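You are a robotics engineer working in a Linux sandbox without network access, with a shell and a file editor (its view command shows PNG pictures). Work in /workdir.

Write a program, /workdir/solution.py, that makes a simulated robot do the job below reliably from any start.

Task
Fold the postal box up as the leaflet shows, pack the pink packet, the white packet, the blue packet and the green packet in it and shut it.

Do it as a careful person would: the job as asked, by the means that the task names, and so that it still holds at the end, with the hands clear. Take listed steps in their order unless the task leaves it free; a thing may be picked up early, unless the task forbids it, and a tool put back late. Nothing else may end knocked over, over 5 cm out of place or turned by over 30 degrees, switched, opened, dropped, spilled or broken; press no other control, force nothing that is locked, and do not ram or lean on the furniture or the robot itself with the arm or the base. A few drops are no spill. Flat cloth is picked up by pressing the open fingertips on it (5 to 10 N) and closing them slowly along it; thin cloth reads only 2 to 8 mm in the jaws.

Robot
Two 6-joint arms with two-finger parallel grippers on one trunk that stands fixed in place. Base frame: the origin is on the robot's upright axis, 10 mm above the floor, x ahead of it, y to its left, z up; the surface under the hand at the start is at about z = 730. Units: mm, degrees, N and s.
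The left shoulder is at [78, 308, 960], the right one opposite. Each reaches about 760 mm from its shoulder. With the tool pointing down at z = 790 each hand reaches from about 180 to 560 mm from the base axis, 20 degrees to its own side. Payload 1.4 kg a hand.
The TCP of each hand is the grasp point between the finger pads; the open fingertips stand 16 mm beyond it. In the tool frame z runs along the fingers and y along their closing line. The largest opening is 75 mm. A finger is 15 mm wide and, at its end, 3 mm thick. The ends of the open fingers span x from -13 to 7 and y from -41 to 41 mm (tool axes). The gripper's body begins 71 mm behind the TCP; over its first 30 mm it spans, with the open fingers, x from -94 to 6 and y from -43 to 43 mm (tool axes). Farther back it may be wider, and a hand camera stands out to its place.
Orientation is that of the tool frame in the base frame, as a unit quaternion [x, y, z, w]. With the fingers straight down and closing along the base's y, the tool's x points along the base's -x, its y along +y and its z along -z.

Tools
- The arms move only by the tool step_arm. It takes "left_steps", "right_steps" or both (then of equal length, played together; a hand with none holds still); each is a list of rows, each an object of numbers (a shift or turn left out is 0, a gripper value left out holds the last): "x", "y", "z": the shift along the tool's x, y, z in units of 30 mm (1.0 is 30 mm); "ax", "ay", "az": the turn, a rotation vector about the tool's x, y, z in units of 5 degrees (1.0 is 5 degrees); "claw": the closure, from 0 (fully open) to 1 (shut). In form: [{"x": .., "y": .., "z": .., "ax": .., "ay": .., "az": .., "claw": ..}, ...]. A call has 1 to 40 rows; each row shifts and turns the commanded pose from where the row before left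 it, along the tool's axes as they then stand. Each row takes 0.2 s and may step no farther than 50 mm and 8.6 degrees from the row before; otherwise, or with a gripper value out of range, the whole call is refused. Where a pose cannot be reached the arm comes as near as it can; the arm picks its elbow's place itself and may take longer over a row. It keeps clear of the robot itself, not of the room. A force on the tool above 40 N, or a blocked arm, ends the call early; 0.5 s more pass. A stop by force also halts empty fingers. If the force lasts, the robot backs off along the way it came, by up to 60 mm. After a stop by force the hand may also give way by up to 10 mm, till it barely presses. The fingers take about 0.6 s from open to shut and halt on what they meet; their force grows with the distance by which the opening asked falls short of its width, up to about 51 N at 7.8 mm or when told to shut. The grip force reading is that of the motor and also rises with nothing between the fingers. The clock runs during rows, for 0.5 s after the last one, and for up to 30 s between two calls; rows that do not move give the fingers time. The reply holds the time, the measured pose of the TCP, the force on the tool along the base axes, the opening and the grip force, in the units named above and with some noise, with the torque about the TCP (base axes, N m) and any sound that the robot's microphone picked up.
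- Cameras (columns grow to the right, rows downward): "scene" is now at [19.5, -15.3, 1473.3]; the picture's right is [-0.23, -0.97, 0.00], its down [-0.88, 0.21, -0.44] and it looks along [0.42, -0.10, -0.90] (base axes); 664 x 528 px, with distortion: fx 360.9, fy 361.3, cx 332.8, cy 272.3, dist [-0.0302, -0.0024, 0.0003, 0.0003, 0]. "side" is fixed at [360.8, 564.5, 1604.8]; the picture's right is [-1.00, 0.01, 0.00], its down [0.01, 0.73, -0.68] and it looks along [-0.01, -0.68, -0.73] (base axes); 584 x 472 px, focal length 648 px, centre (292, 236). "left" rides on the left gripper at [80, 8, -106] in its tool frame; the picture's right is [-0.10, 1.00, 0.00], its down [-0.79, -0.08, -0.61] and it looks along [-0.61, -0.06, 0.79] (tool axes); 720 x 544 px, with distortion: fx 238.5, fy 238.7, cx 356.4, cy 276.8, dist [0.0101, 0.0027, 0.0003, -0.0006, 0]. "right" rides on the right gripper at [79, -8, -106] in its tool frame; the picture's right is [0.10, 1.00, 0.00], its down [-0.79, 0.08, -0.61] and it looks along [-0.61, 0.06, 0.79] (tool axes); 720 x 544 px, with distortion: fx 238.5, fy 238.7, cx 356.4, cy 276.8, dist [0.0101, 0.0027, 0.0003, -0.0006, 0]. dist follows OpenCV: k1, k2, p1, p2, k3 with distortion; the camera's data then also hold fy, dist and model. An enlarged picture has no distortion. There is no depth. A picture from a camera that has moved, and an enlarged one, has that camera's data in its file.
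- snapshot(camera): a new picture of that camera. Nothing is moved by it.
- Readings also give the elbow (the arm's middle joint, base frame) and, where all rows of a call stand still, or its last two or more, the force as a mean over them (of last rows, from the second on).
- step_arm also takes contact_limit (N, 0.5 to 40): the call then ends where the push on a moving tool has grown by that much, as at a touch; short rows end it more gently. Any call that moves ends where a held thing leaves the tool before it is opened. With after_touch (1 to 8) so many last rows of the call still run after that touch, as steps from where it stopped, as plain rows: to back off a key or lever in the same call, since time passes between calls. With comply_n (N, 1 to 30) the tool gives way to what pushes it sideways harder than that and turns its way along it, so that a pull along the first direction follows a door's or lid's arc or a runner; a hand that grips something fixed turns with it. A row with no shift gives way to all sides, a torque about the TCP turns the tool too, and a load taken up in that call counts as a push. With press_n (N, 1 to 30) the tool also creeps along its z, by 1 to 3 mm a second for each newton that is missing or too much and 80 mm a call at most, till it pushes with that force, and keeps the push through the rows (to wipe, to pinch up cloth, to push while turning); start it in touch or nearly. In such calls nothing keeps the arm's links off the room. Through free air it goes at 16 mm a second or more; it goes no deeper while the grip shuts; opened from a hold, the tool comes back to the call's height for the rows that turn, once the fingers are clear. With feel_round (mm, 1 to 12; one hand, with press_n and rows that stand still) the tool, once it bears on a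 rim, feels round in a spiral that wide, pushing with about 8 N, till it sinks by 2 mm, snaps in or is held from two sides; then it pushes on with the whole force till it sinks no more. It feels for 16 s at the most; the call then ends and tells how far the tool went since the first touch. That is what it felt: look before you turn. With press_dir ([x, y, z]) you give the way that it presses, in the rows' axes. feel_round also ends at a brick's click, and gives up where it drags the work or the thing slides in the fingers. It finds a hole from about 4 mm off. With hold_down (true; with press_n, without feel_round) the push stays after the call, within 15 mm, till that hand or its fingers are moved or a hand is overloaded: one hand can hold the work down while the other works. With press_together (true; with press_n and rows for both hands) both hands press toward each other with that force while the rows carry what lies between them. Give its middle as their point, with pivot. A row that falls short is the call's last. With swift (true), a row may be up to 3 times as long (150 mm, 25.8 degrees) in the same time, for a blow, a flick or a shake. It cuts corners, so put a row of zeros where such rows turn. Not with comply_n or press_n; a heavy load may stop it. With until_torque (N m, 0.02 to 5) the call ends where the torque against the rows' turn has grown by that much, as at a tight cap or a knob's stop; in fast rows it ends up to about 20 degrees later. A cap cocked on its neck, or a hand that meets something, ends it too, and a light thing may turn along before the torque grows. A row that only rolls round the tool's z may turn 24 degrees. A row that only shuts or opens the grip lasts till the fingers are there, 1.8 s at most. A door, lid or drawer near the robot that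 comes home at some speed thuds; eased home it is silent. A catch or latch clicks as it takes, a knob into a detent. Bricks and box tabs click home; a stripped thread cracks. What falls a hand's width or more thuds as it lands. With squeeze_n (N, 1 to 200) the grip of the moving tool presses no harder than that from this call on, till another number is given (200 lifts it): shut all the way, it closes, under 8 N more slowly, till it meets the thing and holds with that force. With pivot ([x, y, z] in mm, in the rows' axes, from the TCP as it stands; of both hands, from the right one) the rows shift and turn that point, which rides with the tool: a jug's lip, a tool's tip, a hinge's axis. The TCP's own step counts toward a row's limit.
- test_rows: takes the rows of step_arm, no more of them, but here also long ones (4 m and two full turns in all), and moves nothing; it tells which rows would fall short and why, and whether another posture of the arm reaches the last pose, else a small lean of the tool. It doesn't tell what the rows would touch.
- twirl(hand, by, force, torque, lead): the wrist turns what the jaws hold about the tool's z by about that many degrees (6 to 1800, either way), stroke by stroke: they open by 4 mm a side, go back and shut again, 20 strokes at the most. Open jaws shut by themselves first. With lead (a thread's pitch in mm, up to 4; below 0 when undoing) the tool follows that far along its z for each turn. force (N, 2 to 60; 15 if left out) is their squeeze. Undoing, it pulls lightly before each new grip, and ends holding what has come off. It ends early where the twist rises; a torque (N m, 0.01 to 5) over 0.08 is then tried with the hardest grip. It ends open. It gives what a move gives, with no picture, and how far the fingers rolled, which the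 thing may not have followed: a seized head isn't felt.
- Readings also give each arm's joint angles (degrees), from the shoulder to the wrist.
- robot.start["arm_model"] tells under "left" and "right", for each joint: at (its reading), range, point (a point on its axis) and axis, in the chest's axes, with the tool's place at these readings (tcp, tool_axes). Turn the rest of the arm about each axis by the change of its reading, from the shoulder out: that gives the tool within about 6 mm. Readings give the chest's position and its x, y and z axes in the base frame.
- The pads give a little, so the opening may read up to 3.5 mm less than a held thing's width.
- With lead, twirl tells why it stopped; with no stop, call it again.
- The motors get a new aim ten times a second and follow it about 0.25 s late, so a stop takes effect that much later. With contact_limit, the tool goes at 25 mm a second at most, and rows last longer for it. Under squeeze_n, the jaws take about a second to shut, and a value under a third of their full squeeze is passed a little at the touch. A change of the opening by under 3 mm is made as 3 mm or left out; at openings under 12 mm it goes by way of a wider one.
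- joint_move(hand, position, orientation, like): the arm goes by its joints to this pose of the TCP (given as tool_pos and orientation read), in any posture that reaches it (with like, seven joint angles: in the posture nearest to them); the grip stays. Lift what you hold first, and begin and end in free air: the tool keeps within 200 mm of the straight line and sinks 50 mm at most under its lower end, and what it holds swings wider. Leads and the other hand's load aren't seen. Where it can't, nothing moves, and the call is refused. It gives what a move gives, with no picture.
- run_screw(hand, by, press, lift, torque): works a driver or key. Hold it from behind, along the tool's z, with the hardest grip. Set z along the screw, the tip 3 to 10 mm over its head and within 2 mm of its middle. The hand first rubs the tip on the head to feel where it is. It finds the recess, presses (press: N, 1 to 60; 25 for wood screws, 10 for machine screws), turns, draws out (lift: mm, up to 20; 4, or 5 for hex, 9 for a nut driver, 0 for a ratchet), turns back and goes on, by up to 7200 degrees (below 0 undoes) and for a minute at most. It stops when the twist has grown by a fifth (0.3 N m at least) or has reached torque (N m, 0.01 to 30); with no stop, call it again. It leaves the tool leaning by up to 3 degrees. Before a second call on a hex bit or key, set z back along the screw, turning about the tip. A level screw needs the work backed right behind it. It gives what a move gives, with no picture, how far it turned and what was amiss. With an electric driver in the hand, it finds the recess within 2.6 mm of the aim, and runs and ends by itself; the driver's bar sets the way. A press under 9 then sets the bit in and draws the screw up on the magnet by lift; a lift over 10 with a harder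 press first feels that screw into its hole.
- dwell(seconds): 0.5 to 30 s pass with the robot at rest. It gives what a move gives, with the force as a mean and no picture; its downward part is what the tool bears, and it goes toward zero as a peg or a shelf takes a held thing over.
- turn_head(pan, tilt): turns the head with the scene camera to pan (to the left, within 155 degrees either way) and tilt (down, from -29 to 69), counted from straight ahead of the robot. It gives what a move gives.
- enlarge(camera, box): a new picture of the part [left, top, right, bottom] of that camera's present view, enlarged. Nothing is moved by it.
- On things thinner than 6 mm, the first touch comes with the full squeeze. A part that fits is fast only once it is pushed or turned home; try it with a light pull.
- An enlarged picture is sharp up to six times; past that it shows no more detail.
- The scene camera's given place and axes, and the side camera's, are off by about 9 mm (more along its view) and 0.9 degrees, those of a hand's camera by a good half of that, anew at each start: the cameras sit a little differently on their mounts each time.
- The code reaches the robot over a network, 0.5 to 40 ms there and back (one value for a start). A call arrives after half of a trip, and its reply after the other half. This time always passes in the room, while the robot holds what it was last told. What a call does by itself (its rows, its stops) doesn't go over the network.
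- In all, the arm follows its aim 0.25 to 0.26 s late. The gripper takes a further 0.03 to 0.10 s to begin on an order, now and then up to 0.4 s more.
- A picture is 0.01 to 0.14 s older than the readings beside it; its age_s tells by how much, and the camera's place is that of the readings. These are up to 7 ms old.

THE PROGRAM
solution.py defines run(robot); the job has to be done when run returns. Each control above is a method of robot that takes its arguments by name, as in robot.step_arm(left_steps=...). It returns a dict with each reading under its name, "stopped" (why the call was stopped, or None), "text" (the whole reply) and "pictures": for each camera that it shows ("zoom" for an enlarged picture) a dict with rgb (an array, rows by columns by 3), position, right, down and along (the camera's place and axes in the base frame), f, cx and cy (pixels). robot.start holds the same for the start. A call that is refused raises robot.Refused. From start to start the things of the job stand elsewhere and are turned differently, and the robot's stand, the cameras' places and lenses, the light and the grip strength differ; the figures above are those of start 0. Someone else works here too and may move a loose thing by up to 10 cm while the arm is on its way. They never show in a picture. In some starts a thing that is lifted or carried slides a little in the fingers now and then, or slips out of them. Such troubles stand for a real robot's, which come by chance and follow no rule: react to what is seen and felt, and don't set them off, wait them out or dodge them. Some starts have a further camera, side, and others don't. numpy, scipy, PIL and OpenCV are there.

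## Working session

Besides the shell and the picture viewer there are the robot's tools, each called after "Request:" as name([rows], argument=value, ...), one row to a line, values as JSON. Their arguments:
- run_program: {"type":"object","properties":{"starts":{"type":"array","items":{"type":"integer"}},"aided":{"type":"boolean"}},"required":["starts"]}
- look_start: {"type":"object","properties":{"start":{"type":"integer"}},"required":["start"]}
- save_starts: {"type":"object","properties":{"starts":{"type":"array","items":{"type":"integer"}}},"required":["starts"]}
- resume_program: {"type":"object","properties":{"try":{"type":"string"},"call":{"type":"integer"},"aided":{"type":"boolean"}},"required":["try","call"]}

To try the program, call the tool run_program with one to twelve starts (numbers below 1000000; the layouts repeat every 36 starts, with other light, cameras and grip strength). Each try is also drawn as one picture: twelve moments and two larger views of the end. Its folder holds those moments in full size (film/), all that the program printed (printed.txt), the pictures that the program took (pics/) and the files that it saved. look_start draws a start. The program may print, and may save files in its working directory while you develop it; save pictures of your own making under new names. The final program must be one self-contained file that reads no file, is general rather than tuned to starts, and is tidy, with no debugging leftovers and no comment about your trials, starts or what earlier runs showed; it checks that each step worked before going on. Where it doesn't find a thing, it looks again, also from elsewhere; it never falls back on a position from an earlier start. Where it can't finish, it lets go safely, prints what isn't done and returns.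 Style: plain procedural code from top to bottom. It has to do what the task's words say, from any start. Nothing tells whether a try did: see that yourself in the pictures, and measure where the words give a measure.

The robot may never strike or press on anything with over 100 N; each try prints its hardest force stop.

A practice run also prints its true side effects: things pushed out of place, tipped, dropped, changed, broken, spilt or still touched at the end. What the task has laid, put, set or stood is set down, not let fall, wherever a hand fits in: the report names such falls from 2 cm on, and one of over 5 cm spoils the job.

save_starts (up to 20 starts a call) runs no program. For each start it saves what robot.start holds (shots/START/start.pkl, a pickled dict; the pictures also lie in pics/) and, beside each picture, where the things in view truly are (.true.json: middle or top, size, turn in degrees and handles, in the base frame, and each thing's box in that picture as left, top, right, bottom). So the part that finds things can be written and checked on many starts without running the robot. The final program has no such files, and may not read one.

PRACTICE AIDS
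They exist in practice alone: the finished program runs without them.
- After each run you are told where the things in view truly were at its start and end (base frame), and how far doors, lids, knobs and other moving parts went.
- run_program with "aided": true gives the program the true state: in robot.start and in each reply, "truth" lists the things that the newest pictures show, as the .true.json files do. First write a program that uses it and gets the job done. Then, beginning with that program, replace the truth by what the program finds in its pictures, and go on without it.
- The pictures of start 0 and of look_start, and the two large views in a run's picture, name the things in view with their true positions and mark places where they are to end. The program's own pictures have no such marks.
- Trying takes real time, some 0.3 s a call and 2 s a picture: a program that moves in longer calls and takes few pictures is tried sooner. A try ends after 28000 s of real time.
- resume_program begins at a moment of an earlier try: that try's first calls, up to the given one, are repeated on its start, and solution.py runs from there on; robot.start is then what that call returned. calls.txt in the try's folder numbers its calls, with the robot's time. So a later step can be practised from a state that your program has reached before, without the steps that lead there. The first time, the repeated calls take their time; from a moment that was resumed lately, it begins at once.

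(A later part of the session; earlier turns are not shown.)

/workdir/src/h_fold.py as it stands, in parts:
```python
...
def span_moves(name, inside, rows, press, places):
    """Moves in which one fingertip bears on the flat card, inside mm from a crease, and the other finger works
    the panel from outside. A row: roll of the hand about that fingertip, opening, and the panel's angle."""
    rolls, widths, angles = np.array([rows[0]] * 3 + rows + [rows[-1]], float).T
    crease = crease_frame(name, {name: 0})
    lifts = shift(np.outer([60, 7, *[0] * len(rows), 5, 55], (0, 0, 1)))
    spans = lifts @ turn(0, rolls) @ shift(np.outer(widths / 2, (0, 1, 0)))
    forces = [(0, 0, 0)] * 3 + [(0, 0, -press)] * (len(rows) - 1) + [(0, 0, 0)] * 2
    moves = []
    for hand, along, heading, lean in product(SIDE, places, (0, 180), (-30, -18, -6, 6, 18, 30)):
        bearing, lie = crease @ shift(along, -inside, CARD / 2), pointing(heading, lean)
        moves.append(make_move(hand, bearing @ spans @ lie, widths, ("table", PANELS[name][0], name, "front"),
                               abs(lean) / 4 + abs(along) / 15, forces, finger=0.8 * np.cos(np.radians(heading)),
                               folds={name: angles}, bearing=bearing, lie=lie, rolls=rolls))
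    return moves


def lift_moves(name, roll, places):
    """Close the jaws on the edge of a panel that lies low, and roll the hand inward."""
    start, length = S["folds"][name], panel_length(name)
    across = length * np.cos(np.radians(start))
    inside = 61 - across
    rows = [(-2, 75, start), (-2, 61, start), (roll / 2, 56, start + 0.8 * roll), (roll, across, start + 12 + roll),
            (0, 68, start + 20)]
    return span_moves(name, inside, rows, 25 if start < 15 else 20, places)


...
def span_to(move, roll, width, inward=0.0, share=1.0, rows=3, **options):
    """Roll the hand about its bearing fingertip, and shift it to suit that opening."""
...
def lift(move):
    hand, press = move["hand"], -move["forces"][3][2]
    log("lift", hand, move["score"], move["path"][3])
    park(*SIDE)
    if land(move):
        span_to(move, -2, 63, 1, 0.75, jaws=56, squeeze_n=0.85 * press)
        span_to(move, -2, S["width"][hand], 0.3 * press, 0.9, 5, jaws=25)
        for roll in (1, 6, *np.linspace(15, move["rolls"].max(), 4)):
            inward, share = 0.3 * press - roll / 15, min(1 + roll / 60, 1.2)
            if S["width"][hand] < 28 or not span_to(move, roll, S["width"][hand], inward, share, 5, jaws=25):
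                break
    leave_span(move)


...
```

```bash
cd /workdir; python3 - <<'E'
p='src/h_fold.py';s=open(p).read()
a=s.index("    inside = 61 - across");b=s.index("    return span_moves(name, inside, rows, 25")
s=s[:a]+'''    inside = 12 if start < 10 else 61 - across
    span = inside + across
    rows = [(-2, 75, start), (-2, span, start), (roll / 2, span - 5, start + 0.8 * roll), (roll, across, start + 12 + roll),
            (0, span + 8, start + 20)]
'''+s[b:]
s=s.replace("(0, 180), (-30, -18, -6, 6, 18, 30))","(0, 180), (-30, -18, -8, -1, 16, 30))")
s=s.replace("span_to(move, -2, 63, 1, 0.75, jaws=56, squeeze_n=0.85 * press)",'span_to(move, -2, move["widths"][4], 1, 0.75, 5, jaws=(75, move["widths"][4] - 6), squeeze_n=press)')
open(p,'w').write(s)
E
cp /tmp/full.py solution.py
cat > dev/o <<'E'
#!/bin/bash
d=$(ls -dv /workdir/runs/* | tail -1); echo $d; grep -v -e "TEXT.*out of reach" -e "land " $d/o.txt | sed 's/front 90 top 7. inner 10.//; s/RS 89 RFE 90//; s/LS 89 LFE 90//; s/(the readings.*//; s/; the commanded.*//' | cut -c1-${1:-135}
E
```

```text
(no output)
```

Request:
resume_program(try="054_start25", call=785, aided=true)

```text
start 25: the program ran to its end; ended at 1703 s after 304 calls; force stops 0; side effects: none; picture: runs/061_start25/film.png
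truly, at the start (base frame, mm): postal box middle [399.0, -1.0, 736.0], turned 151.0 degrees; packet middle [579.0, 335.0, 748.0], turned -2.0 degrees; postal box inside top [398.0, -2.0, 738.0], turned 151.0 degrees; packet middle [517.0, 255.0, 744.0], turned 3.0 degrees; packet middle [587.0, 162.0, 745.0], turned -153.0 degrees; packet middle [694.0, 255.0, 749.0], turned -61.0 degrees; postal box back wall middle [344.0, -103.0, 736.0], turned to -0.0 degrees (shut 90.0, open 0.0); postal box right back ear middle [229.0, -40.0, 736.0], turned to 0.0 degrees (shut 90.0, open 0.0); postal box lid middle [291.0, -200.0, 736.0], turned to 0.0 degrees (shut 90.0, open 0.0); postal box right side middle [284.0, 61.0, 736.0], turned to 0.0 degrees (shut 90.0, open 0.0); postal box right lid wing middle [183.0, -145.0, 736.0], turned to 0.0 degrees (shut 90.0, open 0.0); postal box left back ear middle [459.0, -164.0, 736.0], turned to 0.0 degrees (shut 90.0, open 0.0); postal box left side middle [514.0, -63.0, 736.0], turned to 0.0 degrees (shut 90.0, open 0.0); postal box right front ear middle [340.0, 165.0, 736.0], turned to -0.0 degrees (shut 90.0, open 0.0); postal box left lid wing middle [395.0, -260.0, 736.0], turned to 0.0 degrees (shut 90.0, open 0.0); postal box front wall middle [454.0, 101.0, 736.0], turned to -0.0 degrees (shut 90.0, open 0.0)
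truly, at the end (base frame, mm): postal box middle [441.0, 110.0, 736.0], turned 164.0 degrees; packet middle [400.0, 145.0, 751.0], turned -15.0 degrees; postal box inside top [440.0, 109.0, 738.0], turned 164.0 degrees; packet middle [489.0, 115.0, 747.0], turned -15.0 degrees; packet middle [467.0, 50.0, 748.0], turned 165.0 degrees; packet middle [694.0, 255.0, 749.0], turned -61.0 degrees; plywood divider middle [93.0, -647.0, 793.0], turned -127.0 degrees; plywood divider middle [71.0, -677.0, 793.0], turned -127.0 degrees; plywood divider middle [48.0, -708.0, 793.0], turned -127.0 degrees; plywood divider middle [25.0, -738.0, 793.0], turned -127.0 degrees; divider holder middle [48.0, -708.0, 747.0], turned -127.0 degrees; plywood divider middle [3.0, -769.0, 793.0], turned -127.0 degrees
truly, parts that move: postal box back wall turns from 90 (shut) to 0 (open) degrees: -0 at the start, -0.2 to 90.5 on the way, 49.6 at the end; postal box right back ear turns from 90 (shut) to 0 (open) degrees: 0 at the start, -3.4 to 164.1 on the way, 88.2 at the end; postal box lid turns from 90 (shut) to 0 (open) degrees: 0 at the start, -1.5 to 80.1 on the way, 46.1 at the end; postal box right side turns from 90 (shut) to 0 (open) degrees: 0 at the start, 0 to 88.9 on the way, 88.8 at the end; postal box right lid wing turns from 90 (shut) to 0 (open) degrees: 0 at the start, 0 to 170.1 on the way, 90.3 at the end; postal box left back ear turns from 90 (shut) to 0 (open) degrees: 0 at the start, 0 to 90.1 on the way, 85.8 at the end; postal box left side turns from 90 (shut) to 0 (open) degrees: 0 at the start, 0 to 88.8 on the way, 88.7 at the end; postal box right front ear turns from 90 (shut) to 0 (open) degrees: -0 at the start, -0 to 89.6 on the way, 89.6 at the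 end
```

```bash
cd /workdir; dev/o | grep -v -e tip -e push -e "lid [1-5]./..  |" -e "lid 12/" -e True
```

```text
/workdir/runs/061_start25
[785] lift right 33.0 [ 51.6  42.2 108.8  45.2  93.3  -0.2]
[790] RW 0 | roll -2 -2 at 0 3 -0 | F -0 0 -26 w 52 52 18 | box -0 2 -0
[791] RW 3 | roll -2 -1 at 0 11 0 | F -0 -6 -26 w 52 42 19 | box -0 2 -0
[792] RW 7 | roll 1 3 at -0 14 0 | F -0 -6 -25 w 42 38 24 | box -0 2 -0
[793] RW 12 | roll 6 9 at 0 12 0 | F 0 -6 -24 w 38 38 23 | box 0 1 -0
[794] RW 21 | roll 15 17 at 0 14 1 | F 1 -6 -22 w 38 35 26 | box 0 1 -0
[795] RW 31 | roll 25 27 at 0 13 0 | F 2 -7 -21 w 35 35 26 | box 0 1 -0
[796] RW 40 | roll 34 37 at 0 12 1 | F 2 -8 -21 w 35 35 24 | box 0 1 -0
[797] RW 50 | roll 44 46 at -0 11 0 | F 2 -8 -21 w 35 34 22 | box 0 1 -0
[798] RW 20 | roll 0 3 at -0 14 0 | F -0 1 -26 w 60 59 0 | box 0 1 -0
[804]  [477.  37.  56.]  flap 57  RBE -3 RW 20  LBE 83 LW 82
[804] lift right 31.9 [ 49.6  32.8 119.8  26.7  91.8  -2.8]
[811] RW 21 | roll -2 -2 at -1 2 0 | F -0 1 -21 w 61 60 16 | box 0 1 -0
[812] RW 21 | roll -2 -2 at -1 1 0 | F -0 -4 -21 w 60 59 16 | box 0 1 -0
[813] RW 28 | roll 1 1 at -1 1 0 | F 0 -3 -20 w 59 58 14 | box 0 1 -0
[814] RW 36 | roll 6 6 at -1 2 1 | F 0 -3 -20 w 58 55 16 | box 0 1 -0
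[815] RW 49 | roll 15 16 at -1 10 1 | F 1 -3 -17 w 55 45 9 | box 0 1 -0
[816] RW 54 | roll 25 27 at -1 15 0 | F 1 -6 -15 w 45 34 15 | box 1 -2 1
[817] RW 66 | roll 34 38 at -1 15 0 | F 0 -7 -16 w 34 33 16 | box 2 -2 1
[818] RW 79 | roll 44 47 at -1 14 4 | F 1 -7 -16 w 33 28 12 | box 2 -2 1
[819] RW 32 | roll 0 4 at -2 14 0 | F 0 1 -22 w 69 68 0 | box 3 -5 1
[825]  [483.  37.  57.]  flap 57  RBE -3 RW 32  LBE 83 LW 82
[825] lift right 43.7 [ 47.6  33.3 119.   27.   91.8  -5.7]
[832] RW 42 | roll -2 -2 at -2 3 0 | F -0 1 -22 w 61 56 3 | box -0 2 -0
[833] RW 73 | roll -2 -4 at -2 2 0 | F 0 -3 -21 w 56 35 2 | box -0 2 -0
[834] RW 90 | roll 1 -1 at -2 1 0 | F -0 -3 -22 w 35 28 16 | box -0 2 -0
[835] RW 45 | roll 0 1 at -1 4 0 | F 0 2 -20 w 69 69 0 | box -1 1 -0
[841]  [482.  37.  57.]  flap 57  RBE -3 RW 45  LBE 83 LW 82
[841] nip right 58.1 [ 47.1  37.1 111.7  30.3  91.8  -6.3]
[864]  [481.  38.  57.]  flap 57  RBE -3 RW 72  LBE 83 LW 82
[864] nip right 59.8 [ 36.5  36.4 111.7  36.5  77.3 -17.1]
[887]  [481.  38.  57.]  flap 57  RBE -3 RW 91  LBE 83 LW 82
[887] nip right 59.8 [ 26.7  38.7 108.8  20.7 108.4 -28.7]
[910]  [481.  39.  57.]  flap 57  RBE -3 RW 91  LBE 83 LW 89
[919]  ([413.0, 44.0, 736.0], 71.0, 0) flap 57
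[948]  [413.  44.  71.]  flap 57  RBE 84 RW 91  LBE 83 LW 89
[948] CHECKPOINT ears
[948] right 0.6 45.9
[974]  [413.  43.  72.]  back 13 flap 57  RBE 84 RW 91  LBE 83 LW 89
[975] back 13.5 lid -0.6
[1002]  [413.  43.  72.]  back 14 lid -1 flap 57  RBE 84 RW 91  LBE 83 LW 89
[1003] back 30.0 lid -1.4
[1003] CHECKPOINT up
[1003] pink ('left', 54.25, 5.75)
[1012] white ('left', 57.75, 2.25)
[1021] blue ('left', np.float64(43.129260357851265), 16.25)
[1030] green None
[1032]  ([415.0, 45.0, 736.0], 72.0, 0) lid -2 flap 57 LW 89
[1032] CHECKPOINT packed
[1032] right 42.9 [ 0.8 -0.  -0.6] [ 0.4 -0.  -0.9]
[1040] 2 back 30/30 lid -2/-2  | err -1 2 -1 | F 3 -0 -2 w 0 37 | box -1 1 -0 0
[1055] 15 back 90/90 lid 62/63  | err -2 0 -2 | F 1 1 -3 w 0 38 | box -2 0 -0 0
[1056] 15 back 90/90 lid 62/63  | err -2 -0 -2 | F 1 0 -0 w 0 37 | box -2 0 -0 0
[1057] CHECKPOINT swung
[1060]  ([414.0, 43.0, 736.0], 72.0, 0)  back 90 lid 63 flap 57 RBE 90 RW 91 LBE 90 LW 89
[1060] 56.0
[1063] 1 back 90/90 lid 62/70 flap 57/57  | err 1 -1 1 | F -0 -0 -1 w 74 0 | box 1 0 -0 0
[1064] 2 back 90/90 lid 68/75 flap 57/57  | err 4 1 -6 | F 0 -0 -2 w 74 0 | box -0 1 1 0
[1065] 2 back 90/90 lid 68/75 flap 57/57  | err 2 1 -2 | F -0 -0 1 w 74 0 | box -0 1 1 0
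[1066] 59.2
[1070] CHECKPOINT backed
[1071] 3 back 90/90 lid 68/77 flap 60/79  | err 7 1 -8 | F -2 0 -1 w 74 1 | box -0 0 -0 0
[1073] 4 back 90/87 lid 68/78 flap 77/101  | err 0 1 -2 | F -4 0 -0 w 74 1 | box -0 0 -0 0
[1075] 5 back 90/86 lid 68/80 flap 93/120  | err -3 3 -3 | F -5 1 -0 w 75 2 | box 1 0 1 0
[1077] 6 back 90/80 lid 69/60 flap 107/72  | err -23 10 5 | F -1 0 1 w 74 0 | box 8 2 1 0
[1078] 7 back 90/82 lid 73/61 flap 107/67  | err -15 7 9 | F 1 -1 -2 w 74 0 | box 10 0 1 0
[1079] CHECKPOINT pressed
[1081]  ([441.0, 110.0, 736.0], 74.0, 0) top 77 inner 102 back 68 lid 52 flap 64 RS 89 RBE 88 RW 90 LBE 88 LW 89
[1084]  ([441.0, 110.0, 736.0], 74.0, 0) top 77 inner 102 back 68 lid 52 flap 64 RS 89 RBE 88 RW 90 LBE 88 LW 89
[1088]  ([441.0, 110.0, 736.0], 74.0, 0) 
```

```bash
cd /workdir && ls && wc -l src/*.py dev/harness.py && cat solution.py && cat dev/harness.py
```

```text
dev
pics
runs
shots
solution.py
src
start0
  176 src/a_geometry.py
   85 src/b_box.py
  102 src/c_camera.py
  108 src/d_move.py
  237 src/e_room.py
  423 src/h_fold.py
   39 src/i_pack.py
  141 dev/harness.py
 1311 total
exec(open('/workdir/dev/harness.py').read())
def run(robot):
    robot=begin(robot,54,'flat');robot.n=785
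    for n in ('right wing','left wing'):
        for k in range(5):
            if S['folds'][n]>33:
                m=choose(nip_moves(n,172,(0,-25,25)));nip(m)
            else:
                for roll in (44,36,28):
                    m=choose(lift_moves(n,roll,(0,-25)))
                    if m: break
                S['trace']=1;S['watch']=();lift(m);S['trace']=0
            S['folds'][n]=.6*(max(m['folds'][n])-13)
            seeall()
            if S['folds'][n]>85: break
            if k==1 and S['folds'][n]<8: return
    towto(415,40,70)
    n='right back ear';a=np.linspace(S['folds'][n],160,10)
    log(push(push_moves(n,{n:a},crease_moment(n,a)/36,[(0,36)],(0,.5)),floor_holds([(x,y) for x in (-200,-150,0,40) for y in (-50,0,30)],12)));S['folds'][n]=84
    park(*SIDE);seeall();checkpoint('ears')
    H=floor_holds([(x,y) for x in (0,30) for y in (-30,0,30)],14)
    m=choose(hoist_moves(42),H);log(m['hand'],m['name'],m['score'])
    hoist(m);S['folds']['back']=13;park(*SIDE);seeall();seeback()
    f={'back':np.r_[np.linspace(S['folds']['back'],90,8),90],'lid':np.r_[S['folds']['lid'],[8]*7,15]}
    H=floor_holds([(x,y) for x in (20,45) for y in (-30,0,30)],14,{'back':90,'lid':18})
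    log(push(push_moves('lid',f,np.r_[0,[1.5]*8],[(0,155),(-40,155),(40,155)],(0,.3),('flap',)),H))
    park(*SIDE);seeall();S['folds']['back']=27;seeback()
    checkpoint('up')
    slots=list(SLOTS)
    for n in PACKETS:
        m=choose(carry_moves(n,slots))
        log(n,m and (m['hand'],m['score'],m['cost']))
        if m:
            carry_packet(m);slots=[s for s in slots if s is not m['goal']]
    park(*SIDE);see();checkpoint('packed')
    S['trace']=1;S['watch']=()
    m=choose(swing_moves(),stop_holds(1,{'back':90,'lid':62}));a=m['hand'];b=OTHER[a];log(a,m['score'],m['tips'][2][:3,2],m['tips'][-3][:3,2])
    take_hold(m['hold']);begin_move(m);go_through(m,1,1,10);ok=bear_through(m,2,15)
    S['folds'].update(back=90,lid=62);sidez(90,(0,0,60));S['m']=m;checkpoint('swung')
    if not ok: return
    leave_hold(m.pop('hold'));see()
    t=choose([k for k in tuck_moves() if k['hand']==b]);log(t['score'])
    begin_move(t);bear_through(t,1,2)
    go_through(m,16,17,8)
    k=choose([k for k in stop_holds(-1,{'back':90,'lid':70}) if k['hand']==a]);log(k['score'])
    take_hold(k);t['hold']=k;S['t']=t;checkpoint('backed')
    ok=bear_through(t,3,14);sidez(70,(0,0,40));checkpoint('pressed')
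    go_through(t,15,16,5);see();leave_hold(k);see();park(*SIDE);robot.dwell(seconds=20);see();sidez(70,(0,0,40))
# dev harness: loads src/*.py into one namespace, logs calls, checkpoints state
import glob,pickle,os,sys,time,copy
import numpy as np
np.set_printoptions(precision=1,suppress=True,linewidth=200)
for _f in sorted(glob.glob('/workdir/src/[a-z]_*.py')): exec(compile(open(_f).read(),_f,'exec'))
_out=[None]
def log(*a):
    a=[round(float(x),1) if isinstance(x,(float,np.floating)) else x for x in a]
    if _out[0]: print(f"[{S['robot'].n}]",*a,file=_out[0],flush=True)
    else: print(*a)
class Log:
    def __init__(s,robot,n=0):
        s.r=robot;s.start=robot.start;s.Refused=robot.Refused;s.n=n;s.truth=robot.start.get('truth')
        s.f=open('log.pkl','wb');pickle.dump((n,'start',{},robot.start),s.f)
    def __getattr__(s,n):
        def f(**k):
            s.n+=1
            r=getattr(s.r,n)(**k);pickle.dump((s.n,n,k,r),s.f);s.f.flush();s.truth=r.get('truth')
            for l in r['text'].split('\n'):
                if 'sound' in l or 'click' in l or 'heard' in l or 'short' in l: log('TEXT',l)
            return r
        return f
def readlog(p):
    out=[]
    with open(rundir(p)+'/log.pkl','rb') as f:
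        while True:
            try: out.append(pickle.load(f))
            except EOFError: return out
def rundir(p): return glob.glob(f'/workdir/runs/{int(p):03d}_*')[0]
def checkpoint(name):
    pickle.dump((S['robot'].n,{k:v for k,v in S.items() if k!='robot'}),open(f'ck_{name}.pkl','wb'));log('CHECKPOINT',name)
def load(run,name):
    n,st=pickle.load(open(f'{rundir(run)}/ck_{name}.pkl','rb'));S.update(st);S['trace']=0;S.setdefault('unsure',set());return n
def begin(robot,run=None,name=None):
    _out[0]=open('o.txt','w')
    n=load(run,name) if run else 0
    S['robot']=Log(robot,n)
    return S['robot']
NAMES={'front wall':'front','wall top':'top','inner wall':'inner','back wall':'back','lid flap':'flap','left lid wing':'left wing','right lid wing':'right wing'}
def truefolds(things):
    return {NAMES.get(t['name'][11:],t['name'][11:]):t['now'] for t in things if 'now' in t and t['name'].startswith('postal box')}
def truebox(things):
    t=[t for t in things if t['name']=='postal box']
    return (t[0]['centre'],t[0]['yaw']-90,t[0]['tilt']) if t else None
def zoom(at,half=110):
    pic=S['scene_picture'];x,y=to_pixels(pic,carry(inv(S['scene']),at)).astype(int).tolist()
    return S['robot'].enlarge(camera='scene',box=[x-half,y-int(half*.79),x+half,y+int(half*.79)])
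def tell(msg='',cam=None):
    r=S['robot'].snapshot(camera=cam) if cam else zoom(carry(S['box'],[-30,0,40]),130)
    log(msg,truebox(r['truth']),sf(truefolds(r['truth'])))
    return r
DOWN=turn(1,180)
def ori(heading,lean,side=0,roll=0):
    # box frame; fingers lean toward heading by lean; roll 0: camera side faces heading
    return turn(2,heading)@turn(1,-lean)@turn(0,side)@turn(0,180)@turn(2,roll)
def at(p,R): return S['box']@shift(np.array(p,float))@R
def here(h): return (inv(S['box'])@tip_pose(h))[:3,3]
def jm(h,q):
    if np.shape(q)==(4,4): q=tip_joints(h,q)
    assert joint_room(q)>-8,q
    a=S['want'][h];n=int(np.abs(q-a).max()/6)+1
    follow(h,np.linspace(a,q,n+1)[1:])
def st(h,m=''): log(m,h,'tip',here(h),'want',(inv(S['box'])@tip_pose(h,S['want'][h]))[:3,3],'dq',S['q'][h]-S['want'][h],'F',S['box'][:3,:3].T@S['reply'][h+'_ft_force'],S['width'][h],S['reply'][h+'_finger_force'])
PARK=np.array([-45,10,80,80,90,0.])
def bf(*f): return S['box'][:3,:3]@f
def sync(r):
    c,yaw,_=truebox(r['truth']);S['box']=flat_pose(c[0],c[1],yaw)
def truth_state(things):
    S.setdefault('folds',{n:0. for n in CREASES});S.setdefault('packets',{});S.setdefault('obstacles',[])
    S['folds'].update(truefolds(things))
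    if truebox(things): c,yaw,_=truebox(things);S['box']=flat_pose(c[0],c[1],yaw)
    for t in things:
        if t['name']=='packet':
            n=min(PACKETS,key=lambda n:norm(np.sort(PACKETS[n])-np.sort(t['size'])));S['packets'][n]=flat_pose(*t['centre'][:2],t['yaw'])
def true_leaflet(t):
    F=flat_pose(*t['centre'][:2],t['yaw'])
    if F[:2,1]@F[:2,3]<0: F=F@turn(2,180)
    return [(F@shift(0,-96,0)@turn(0,60)@shift(0,152,-60),(210,152,60))]
def see(msg=''):
    r=tell(msg);truth_state(r['truth'])
def sidez(half=120,at=(0,0,40)):
    x,y=to_pixels(S['side_picture'],carry(inv(S['side'])@S['box'],at)).astype(int).tolist()
    return S['robot'].enlarge(camera='side',box=[max(x-half,0),max(0,y-int(half*.8)),min(x+half,583),min(471,y+int(half*.8))])
def felt(h):
    q=S['q'][h];J=np.array([force_lead(h,q[None],f)[0] for f in np.eye(3)]).T
    w=1/np.array([.3,.8,.7,.5,.5,.5])
    return S['box'][:3,:3].T@np.linalg.lstsq(J*w[:,None],(aimed_joints(h)-q)*w,rcond=None)[0]
def trace(move,i):
    if S.get('trace'):
        h=move['hand'];t=S['robot'].truth or [];f=truefolds(t);b=truebox(t)
        R=lambda v:' '.join(f'{x:.0f}' for x in v)
        log(i,' '.join(f"{short(k)} {v[i]:.0f}/{f.get(k,np.nan):.0f}" for k,v in move['folds'].items()),' '.join(f'{short(k)} {f.get(k,np.nan):.0f}' for k in S.get('watch',())),'| err',R(here(h)-move['tips'][i][:3,3]),'| F',R(felt(h)),'w',R([S['width'][h],S['reply'][h+'_finger_force']]),'| box',R(flat_numbers(inv(S['box'])@flat_pose(*b[0][:2],b[1]))) if b else '',b and b[2])
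def short(k): return ''.join(w[0] for w in k.split()).upper() if ' ' in k else k
def sf(f): return ' '.join(f'{short(k)} {f[k]:.0f}' for k in CREASES if abs(f.get(k,0))>.6)
def seeall(msg=''):
    for p,h in (((100,0,30),70),((-100,0,30),70),((-115,0,10),25),((-250,0,30),70)):
        try: truth_state(sidez(h,p)['truth'])
        except Exception as e: pass
    log(msg,flat_numbers(S['box']),sf(S['folds']))
def spantrace(move,roll,width):
    if S.get('trace'):
        h=move['hand'];t=S['robot'].truth or [];f=truefolds(t);b=truebox(t)
        R=lambda v:' '.join(f'{x:.0f}' for x in v)
        T=inv(S['box']@move['bearing'])@tip_pose(h)@inv(move['lie'])@shift(0,-S['width'][h]/2,0)
        log(' '.join(f"{short(k)} {f.get(k,np.nan):.0f}" for k in list(move['folds'])+list(S.get('watch',()))),'| roll',R([roll,unmotion(T)[3]]),'at',R(T[:3,3]),'| F',R(move['bearing'][:3,:3].T@felt(h)),'w',R([width,S['width'][h],S['reply'][h+'_finger_force']]),'| box',R(flat_numbers(inv(S['box'])@flat_pose(*b[0][:2],b[1]))) if b else '')
def why(moves,n=8):
    ms=within_reach(moves);log('why: reach',len(ms),'of',len(moves))
    for m in ms[:n]:
        sp=measure_room(m);balls=robot_balls(m['hand'],m['path'],m['widths'])
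        blocks=work_blocks(S['box']@m.get('boxes',EYE),m.get('folds'))
        near=balls[...,4:,:];out=[]
        g={k:block_gaps(near,*b) for k,b in blocks.items()};g['table']=near[...,2]-near[...,3]
        for k,x in g.items():
            out.append((1.5*x[:,:BODY-4].min()-3,k+' body',np.unravel_index(x[:,:BODY-4].argmin(),x[:,:BODY-4].shape)))
            if k not in m['touch']: out.append((3*x[:,BODY-4:].min()-3,k+' finger',x[:,BODY-4:].min(1).argmin()))
        for k,b in zip(('plate','mast','leaflet','o2','o3'),trunk_blocks()+S['obstacles']):
            x=block_gaps(near,*b);out.append((x.min()-8,k,np.unravel_index(x.argmin(),x.shape)))
        w=min(out,key=lambda o:o[0])
        log('  ',m['hand'],'score',m['score'],'spare',sp,'|',w[0],w[1],np.array(w[2]),m['path'][len(m['path'])//2])
def seeback():
    # back fold from the lid's true middle
    for p in ((-230,0,50),(-130,0,130)):
        t=sidez(40,p)['truth'];truth_state(t)
        for x in t:
            if x['name']=='postal box lid':
                c=carry(inv(S['box']),np.array(x['centre'])-(0,0,S['table_z']));a=np.arange(-5,110,.5)
                P=(crease_frame('lid',{'back':a})@(0,86.5,0,1))[:,:3];S['folds']['back']=a[norm(P-c,axis=1).argmin()];log('back',S['folds']['back'],'lid',S['folds']['lid']);return
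def history(run,*names):
    last=None
    for n,c,k,r in readlog(run):
        f=truefolds(r.get('truth') or []);v=tuple(round(f[x]) if x in f else None for x in names)
        if v!=last and any(x is not None for x in v): print(n,c[:4],''.join(x[0] for x in k if x.endswith('_steps')),*['-' if x is None else x for x in v],end=' | ');last=v
    print()
def rejoin(robot,run,name,call):
    # resume at a moment without a checkpoint
    robot=begin(robot,run,name);robot.n=call
    if robot.start['truth']:
        take_readings(robot.start);S['want']=dict(S['q']);S['aim']={h:read_tcp(robot.start,h) for h in SIDE};S['unsure']=set(SIDE)
    seeall();park(*SIDE);return robot
def towto(*p):
    tow(choose(tow_moves(['front','left side','right side'],between(EYE,inv(S['box'])@flat_pose(*p),40,10))));park(*SIDE);see()
```

```bash
cd /workdir && cat src/a_geometry.py src/b_box.py src/c_camera.py
```

```text
import re
from itertools import product

import cv2
import numpy as np
from scipy.optimize import least_squares
from scipy.spatial.distance import cdist
from scipy.spatial.transform import Rotation

inv = np.linalg.inv
norm = np.linalg.norm
EYE = np.eye(4)

# What the program knows at present: readings, calibration, the box and its surroundings.
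S = {}


class GiveUp(Exception):
    """A step cannot be done."""


# ---------------------------------------------------------------- rigid transforms

def turn(axis, degrees):
    """4x4 turn(s) about coordinate axis 0, 1 or 2."""
    a = np.radians(degrees)
    m = np.zeros(np.shape(a) + (4, 4)) + EYE
    i, j = (axis + 1) % 3, (axis + 2) % 3
    m[..., i, i] = m[..., j, j] = np.cos(a)
    m[..., j, i] = np.sin(a)
    m[..., i, j] = -np.sin(a)
    return m


def shift(*xyz):
    """4x4 shift(s), from three numbers or an array of vectors."""
    v = np.asarray(xyz if len(xyz) == 3 else xyz[0], float)
    m = np.zeros(v.shape[:-1] + (4, 4)) + EYE
    m[..., :3, 3] = v
    return m


def motion(x):
    """4x4 from a shift and a rotation vector in degrees."""
    m = shift(x[:3])
    m[:3, :3] = cv2.Rodrigues(np.radians(np.asarray(x[3:6], float)))[0]
    return m


def unmotion(m):
    return np.r_[m[:3, 3], np.degrees(Rotation.from_matrix(m[:3, :3]).as_rotvec())]


def carry(m, points):
    return np.asarray(points, float) @ m[:3, :3].T + m[:3, 3]


def unit(v):
    v = np.asarray(v, float)
    return v / (norm(v, axis=-1, keepdims=True) + 1e-9)


def flat_pose(x, y, yaw):
    return shift(x, y, 0) @ turn(2, yaw)


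def flat_numbers(m):
    return np.array([m[0, 3], m[1, 3], np.degrees(np.arctan2(m[1, 0], m[0, 0]))])


def between(a, b, step, turn_step=6.0):
    """Poses along the straight line from a (left out) to b."""
    spin = unmotion(inv(a) @ b)[3:]
    way = b[:3, 3] - a[:3, 3]
    n = int(max(norm(way) / step, norm(spin) / turn_step)) + 1
    return [shift(way * k / n) @ a @ motion(np.r_[0, 0, 0, spin * k / n]) for k in range(1, n + 1)]


# ---------------------------------------------------------------- the arms

SIDE = {"left": 1, "right": -1}
OTHER = {"left": "right", "right": "left"}
JOINT_LOW = np.array([-148, -88, 2, -88, 2, -118.0])
JOINT_HIGH = np.array([173, 118, 175, 88, 178, 118.0])
TOOL = shift(166.3, 0, -44) @ turn(1, 90)
TIP = shift(0, 0, 14)


def arm_frames(hand, q):
    """Frames of the six links and of the TCP, counted from the arm's foot."""
    s = SIDE[hand]
    q = np.asarray(q, float)
    frames = [turn(2, -s * q[..., 0])]
    for link in (shift(20, 0, 0) @ turn(1, q[..., 1]),
                 shift(0, 0, 264) @ turn(1, q[..., 2] - 90),
                 shift(245, 0, 60) @ turn(1, q[..., 3]),
                 shift(74, 0, 0) @ turn(2, s * (q[..., 4] - 90)),
                 turn(0, -s * q[..., 5]), TOOL):
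        frames.append(frames[-1] @ link)
    return frames


def arm_joints(hand, tcp):
    """Joint angles for TCP pose(s) counted from the arm's foot; NaN where out of reach."""
    s = SIDE[hand]
    wrist = tcp @ inv(TOOL)
    x, y, z = np.moveaxis(wrist[..., :3, 3], -1, 0)
    swing = np.degrees(np.arctan2(y, x))
    m = turn(2, -swing) @ wrist
    yaw = np.arcsin(np.clip(m[..., 1, 0], -1, 1))
    pitch = np.arctan2(-m[..., 2, 0], m[..., 0, 0])
    roll = np.arctan2(-m[..., 1, 2], m[..., 1, 1])
    out = np.hypot(x, y) - 20 - 74 * np.cos(pitch)
    up = z + 74 * np.sin(pitch)
    fore = np.hypot(245, 60)
    c = (out ** 2 + up ** 2 - 264 ** 2 - fore ** 2) / (2 * 264 * fore)
    bend = np.arccos(np.where(np.abs(c) < 1, c, np.nan))
    shoulder = np.degrees(np.arctan2(out, up) - np.arctan2(fore * np.sin(bend), 264 + fore * c))
    elbow = np.degrees(bend + np.arctan2(60, 245))
    return np.stack([-s * swing, shoulder, elbow, np.degrees(pitch) - shoulder - elbow + 90,
                     90 + s * np.degrees(yaw), -s * np.degrees(roll)], -1)


def foot(hand):
    return shift(60, 300 * SIDE[hand], 960)


def weight_torques(hand, q):
    """Rough torque (N m) of the arm's own weight on each joint."""
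    f = arm_frames(hand, q)
    masses = [(1, 1.3, (0, 0, 132)), (2, 1.0, (122, 0, 30)), (3, 0.45, (74, 0, 0)),
              (4, 0.35, (10, 0, 0)), (5, 0.6, (75, 0, -10))]
    torques = np.zeros(np.shape(q))
    for link, mass, centre in masses:
        at = f[link] @ np.r_[centre, 1]
        for j in range(1, min(link, 4) + 1):
            axis = f[j][..., :3, 1] if j < 4 else SIDE[hand] * f[j][..., :3, 2]
            lever = at[..., :3] - f[j][..., :3, 3]
            torques[..., j] += 0.00981 * mass * (axis[..., 1] * lever[..., 0] - axis[..., 0] * lever[..., 1])
    return torques


# An arm's calibration: its foot (6), joint offsets (6), sag per N m (6), camera mount (6).
CAL_MEAN = np.r_[np.zeros(12), 0, 0.05, 0.04, 0.35, 0.9, 0, np.zeros(6)]
CAL_SPREAD = np.r_[12, 12, 15, 1, 1, 1.5, 0.01, 1, 1, 2.5, 2.5, 3,
                   0.001, 0.02, 0.03, 0.2, 0.5, 0.001, 3, 3, 6, 0.4, 0.4, 0.4]


def true_foot(hand, cal):
    return shift(0, 0, -S["table_z"]) @ foot(hand) @ motion(cal[:6])


def true_frames(hand, q, cal=None):
    """Link and TCP frames in the table frame, for joint readings q."""
    cal = S["cal"][hand] if cal is None else cal
    base = true_foot(hand, cal)
    return [base @ f for f in arm_frames(hand, q + cal[6:12] + cal[12:18] * weight_torques(hand, q))]


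def tip_pose(hand, q=None):
    """Pose of the point midway between the fingertips, in the table frame."""
    return true_frames(hand, S["q"][hand] if q is None else q)[-1] @ TIP


def tip_joints(hand, tip):
    """Joint readings at which the fingertips truly have the given pose(s)."""
    cal = S["cal"][hand]
    q = arm_joints(hand, inv(true_foot(hand, cal)) @ np.asarray(tip) @ inv(TIP)) - cal[6:12]
    return q - cal[12:18] * weight_torques(hand, q)


def joint_room(q):
    """Degrees left to the nearest joint limit (a stretched elbow counts as one)."""
    low = JOINT_LOW + [0, 0, 20, 0, 15, 0]
    high = JOINT_HIGH - [0, 0, 0, 0, 15, 0]
    return np.nan_to_num(np.minimum(q - low, high - q), nan=-99).min(-1)
# ---------------------------------------------------------------- the box

# Box frame: origin under the middle of the floor, x to the front wall, y to the right side, z up.
CARD = 3.0
PACKETS = {"pink": (70, 44, 26), "white": (72, 42, 19), "blue": (66, 46, 21), "green": (68, 42, 28)}


def mirrored(half):
    return half + [(x, -y) for x, y in half[::-1]]


def list_panels():
    """name: (parent, point on the crease, way from the crease outward, outline in the flat blank)."""
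    panels = {
        "floor": (None, None, None, mirrored([(91.6, 106.5), (-91.6, 106.5)])),
        "front": ("floor", (91.6, 0), (1, 0), mirrored([(139.6, 108), (91.6, 108)])),
        "top": ("front", (139.6, 0), (1, 0), mirrored([(146.4, 103.6), (139.6, 104)])),
        "inner": ("top", (146.4, 0), (1, 0), mirrored([(192.6, 41.5), (195.5, 43), (195.5, 75), (192.6, 76.5),
                                                       (192.6, 100.8), (146.4, 103.6)])),
        "back": ("floor", (-91.6, 0), (-1, 0), mirrored([(-91.6, 106.5), (-139.6, 106.5)])),
        "lid": ("back", (-139.6, 0), (-1, 0), mirrored([(-139.6, 102.5), (-312.5, 102.5)])),
        "flap": ("lid", (-312.5, 0), (-1, 0), mirrored([(-312.5, 97.4), (-352.3, 85.4)])),
    }
    for s, name in ((1, "right "), (-1, "left ")):
        for part, parent, crease, way, outline in (
                ("side", "floor", (0, 106.5), (0, 1),
                 [(88.2, 106.5), (88.2, 154.5), (-88.2, 154.5), (-88.2, 106.5)]),
                ("front ear", name + "side", (88.2, 131), (1, 0),
                 [(88.2, 110), (148.2, 110), (148.2, 142.5), (128.4, 152.5), (88.2, 152.5)]),
                ("back ear", name + "side", (-88.2, 131), (-1, 0),
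                 [(-88.2, 152.5), (-123.4, 152.5), (-143.5, 142.5), (-143.5, 110), (-88.2, 110)]),
                ("wing", "lid", (-226, 102.1), (0, 1),
                 [(-145, 102.5), (-146.8, 109.3), (-155.7, 121.3), (-170.7, 132.2), (-189.5, 142),
                  (-290.3, 142), (-305.8, 102.5)])):
            panels[name + part] = (parent, (crease[0], s * crease[1]), (way[0], s * way[1]),
                                   [(x, s * y) for x, y in outline][::s])
    return panels


PANELS = list_panels()
# A crease's frame in the flat blank: x along it, y out across its panel, z toward the box's inside.
CREASES = {name: shift(*at, CARD / 2) @ turn(2, np.degrees(np.arctan2(way[1], way[0])) - 90)
           for name, (parent, at, way, _) in PANELS.items() if parent}


def crease_turn(name, degrees):
    return CREASES[name] @ turn(0, degrees) @ inv(CREASES[name])


def panel_poses(box, folds):
    """For each panel, the transform from the flat blank to where the panel now is."""
    poses = {"floor": box}
    for name, (parent, _, _, _) in PANELS.items():
        if parent:
            poses[name] = poses[parent] @ crease_turn(name, folds.get(name, 0.0))
    return poses


def crease_frame(name, folds=None):
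    """The crease's frame in the box frame, turned with its panel."""
    return panel_poses(EYE, {**S["folds"], **(folds or {})})[name] @ CREASES[name]


def in_blank(point):
    return any(cv2.pointPolygonTest(np.float32(p[3]), (float(point[0]), float(point[1])), False) >= 0
               for p in PANELS.values())


def list_rim():
    """Points along the flat blank's outer rim, with their outward normals."""
    points, normals = [], []
    for _, _, _, outline in PANELS.values():
        corners = np.array(outline, float)
        for a, b in zip(corners, np.roll(corners, -1, 0)):
            length, way = norm(b - a), unit(b - a)
            out = np.array([way[1], -way[0]])
            for t in np.linspace(3, length - 3, int(length / 4)) if length > 9 else []:
                p = a + way * t
                if not any(in_blank(p + out * d) for d in (1, 4, 8)):
                    points.append([*p, CARD])
                    normals.append([*out, 0])
    return np.array(points), np.array(normals)


RIM, RIM_OUT = list_rim()
# ---------------------------------------------------------------- pictures

def stated_pose(picture):
    """The camera's pose in the base frame, as the robot states it."""
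    m = shift(picture["position"])
    axes = np.array([picture["right"], picture["down"], picture["along"]]).T
    m[:3, :3] = Rotation.from_matrix(axes).as_matrix()
    return m


def to_pixels(picture, points):
    """Pixels of points that are given in the camera's frame."""
    z = np.maximum(points[..., 2], 1)
    x, y = points[..., 0] / z, points[..., 1] / z
    if picture.get("dist") is not None:
        k1, k2, p1, p2, k3 = picture["dist"]
        r = np.minimum(x * x + y * y, 4)
        g = 1 + k1 * r + k2 * r * r + k3 * r ** 3
        x, y = (x * g + 2 * p1 * x * y + p2 * (r + 2 * x * x), y * g + p1 * (r + 2 * y * y) + 2 * p2 * x * y)
    return np.stack([picture["cx"] + picture["f"] * x, picture["cy"] + picture.get("fy", picture["f"]) * y], -1) - 0.5


def sample(image, pixels):
    """Image values at pixel positions of any shape; zero outside the image."""
    xy = np.clip(pixels, -1e4, 1e4).astype(np.float32)
    grid = xy.reshape(-1, xy.shape[-2], 2)
    values = cv2.remap(image, grid[..., 0], grid[..., 1], cv2.INTER_LINEAR)
    return values.reshape(xy.shape[:-1] + image.shape[2:])


def colour_maps(picture):
    """How much card each pixel holds, and masks of card and of table."""
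    rgb = cv2.GaussianBlur(picture["rgb"].astype(np.float32), (0, 0), 0.8) + 2
    red = np.log(rgb[..., 0] / rgb[..., 1])
    yellow = np.log(rgb[..., 1] / rgb[..., 2])
    table = (red < -0.17) & (rgb[..., 1] > 20)
    card = (red > 0.1) & (yellow > 0.15) & (rgb[..., 0] > 25)
    table_red = np.exp(np.median(red[table])) if table.any() else 0.7
    return rgb[..., 0] - table_red * rgb[..., 1], card.astype(np.float32), table.astype(np.float32)


def trace_rim(picture, maps, view, reach):
    """Where card meets table, near where view (blank to camera) puts the flat blank's rim."""
    amount, card, table = maps
    points = carry(view, RIM)
    at = to_pixels(picture, points)
    along = to_pixels(picture, carry(view, RIM + np.cross([0, 0, 1], RIM_OUT))) - at
    out = unit(along[:, ::-1] * [1, -1])
    out *= np.sign(((to_pixels(picture, carry(view, RIM + RIM_OUT)) - at) * out).sum(1))[:, None]
    thick = np.maximum(((to_pixels(picture, carry(view, RIM - [0, 0, CARD])) - at) * out).sum(1), 0)
    steps = np.arange(-reach, reach + 0.1, 0.5)
    n = out[:, None]
    line = at[:, None] + steps[:, None] * n
    drop = sample(amount, line - 0.75 * n) - sample(amount, line + 0.75 * n)
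    fits = (sample(card, line - 2.5 * n) > 0.9) & (sample(table, line + (3 + thick[:, None, None]) * n) > 0.9)
    score = drop * fits * (1 - 0.5 * np.abs(steps) / reach)
    i = np.arange(len(at))
    j = np.clip(score.argmax(1), 1, len(steps) - 2)
    for _ in range(2):
        j = np.clip(j + (drop[i, j + 1] > drop[i, j]) - (drop[i, j - 1] > drop[i, j]).astype(int), 1, len(steps) - 2)
    peak = (drop[i, j + 1] - drop[i, j - 1]) / (2 * drop[i, j] - drop[i, j + 1] - drop[i, j - 1] + 1e-6)
    found = at + (steps[j] + 0.25 * np.clip(peak, -1, 1))[:, None] * out
    good = (score[i, j] > 1.5) & (points[:, 2] > 20)
    return RIM[good], found[good], out[good]


def rim_errors(picture, view, traced):
    points, found, out = traced
    return ((to_pixels(picture, carry(view, points)) - found) * out).sum(1)


def fit_rim(picture, view, reaches=(40, 30, 20, 12, 8, 5, 4)):
    """Refine view (blank to camera); also gives the rim points that agree with it."""
    maps = colour_maps(picture)
    for reach in reaches:
        traced = trace_rim(picture, maps, view, reach)
        fit = least_squares(lambda x: np.r_[rim_errors(picture, motion(x) @ view, traced), x * reach / 40],
                            np.zeros(6), loss="cauchy", f_scale=reach / 8, max_nfev=15)
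        view = motion(fit.x) @ view
    agree = np.abs(rim_errors(picture, view, traced)) < 0.7
    return view, tuple(part[agree] for part in traced)


def hand_camera(hand, q, cal=None):
    """True pose of a hand's camera in the table frame."""
    cal = S["cal"][hand] if cal is None else cal
    return true_frames(hand, q, cal)[-1] @ S["mount"][hand] @ motion(cal[18:24])


def fit_arm(hand, sights):
    """Calibrate an arm from (joint readings, picture, traced rim, box pose) of several views."""
    qs = np.array([sight[0] for sight in sights])

    def errors(x):
        cameras = inv(hand_camera(hand, qs + np.c_[x[24:] * 0.12, np.zeros((len(qs), 5))],
                                  CAL_MEAN + CAL_SPREAD * x[:24]))
        return np.concatenate([rim_errors(picture, camera @ box, traced) / 0.6
                               for camera, (_, picture, traced, box) in zip(cameras, sights)] + [x])

    fit = least_squares(errors, np.r_[(S["cal"][hand] - CAL_MEAN) / CAL_SPREAD, np.zeros(len(qs))], method="lm")
    S["cal"][hand] = CAL_MEAN + CAL_SPREAD * fit.x[:24]
    return 0.6 * np.sqrt(np.mean(fit.fun[:-len(fit.x)] ** 2))
```

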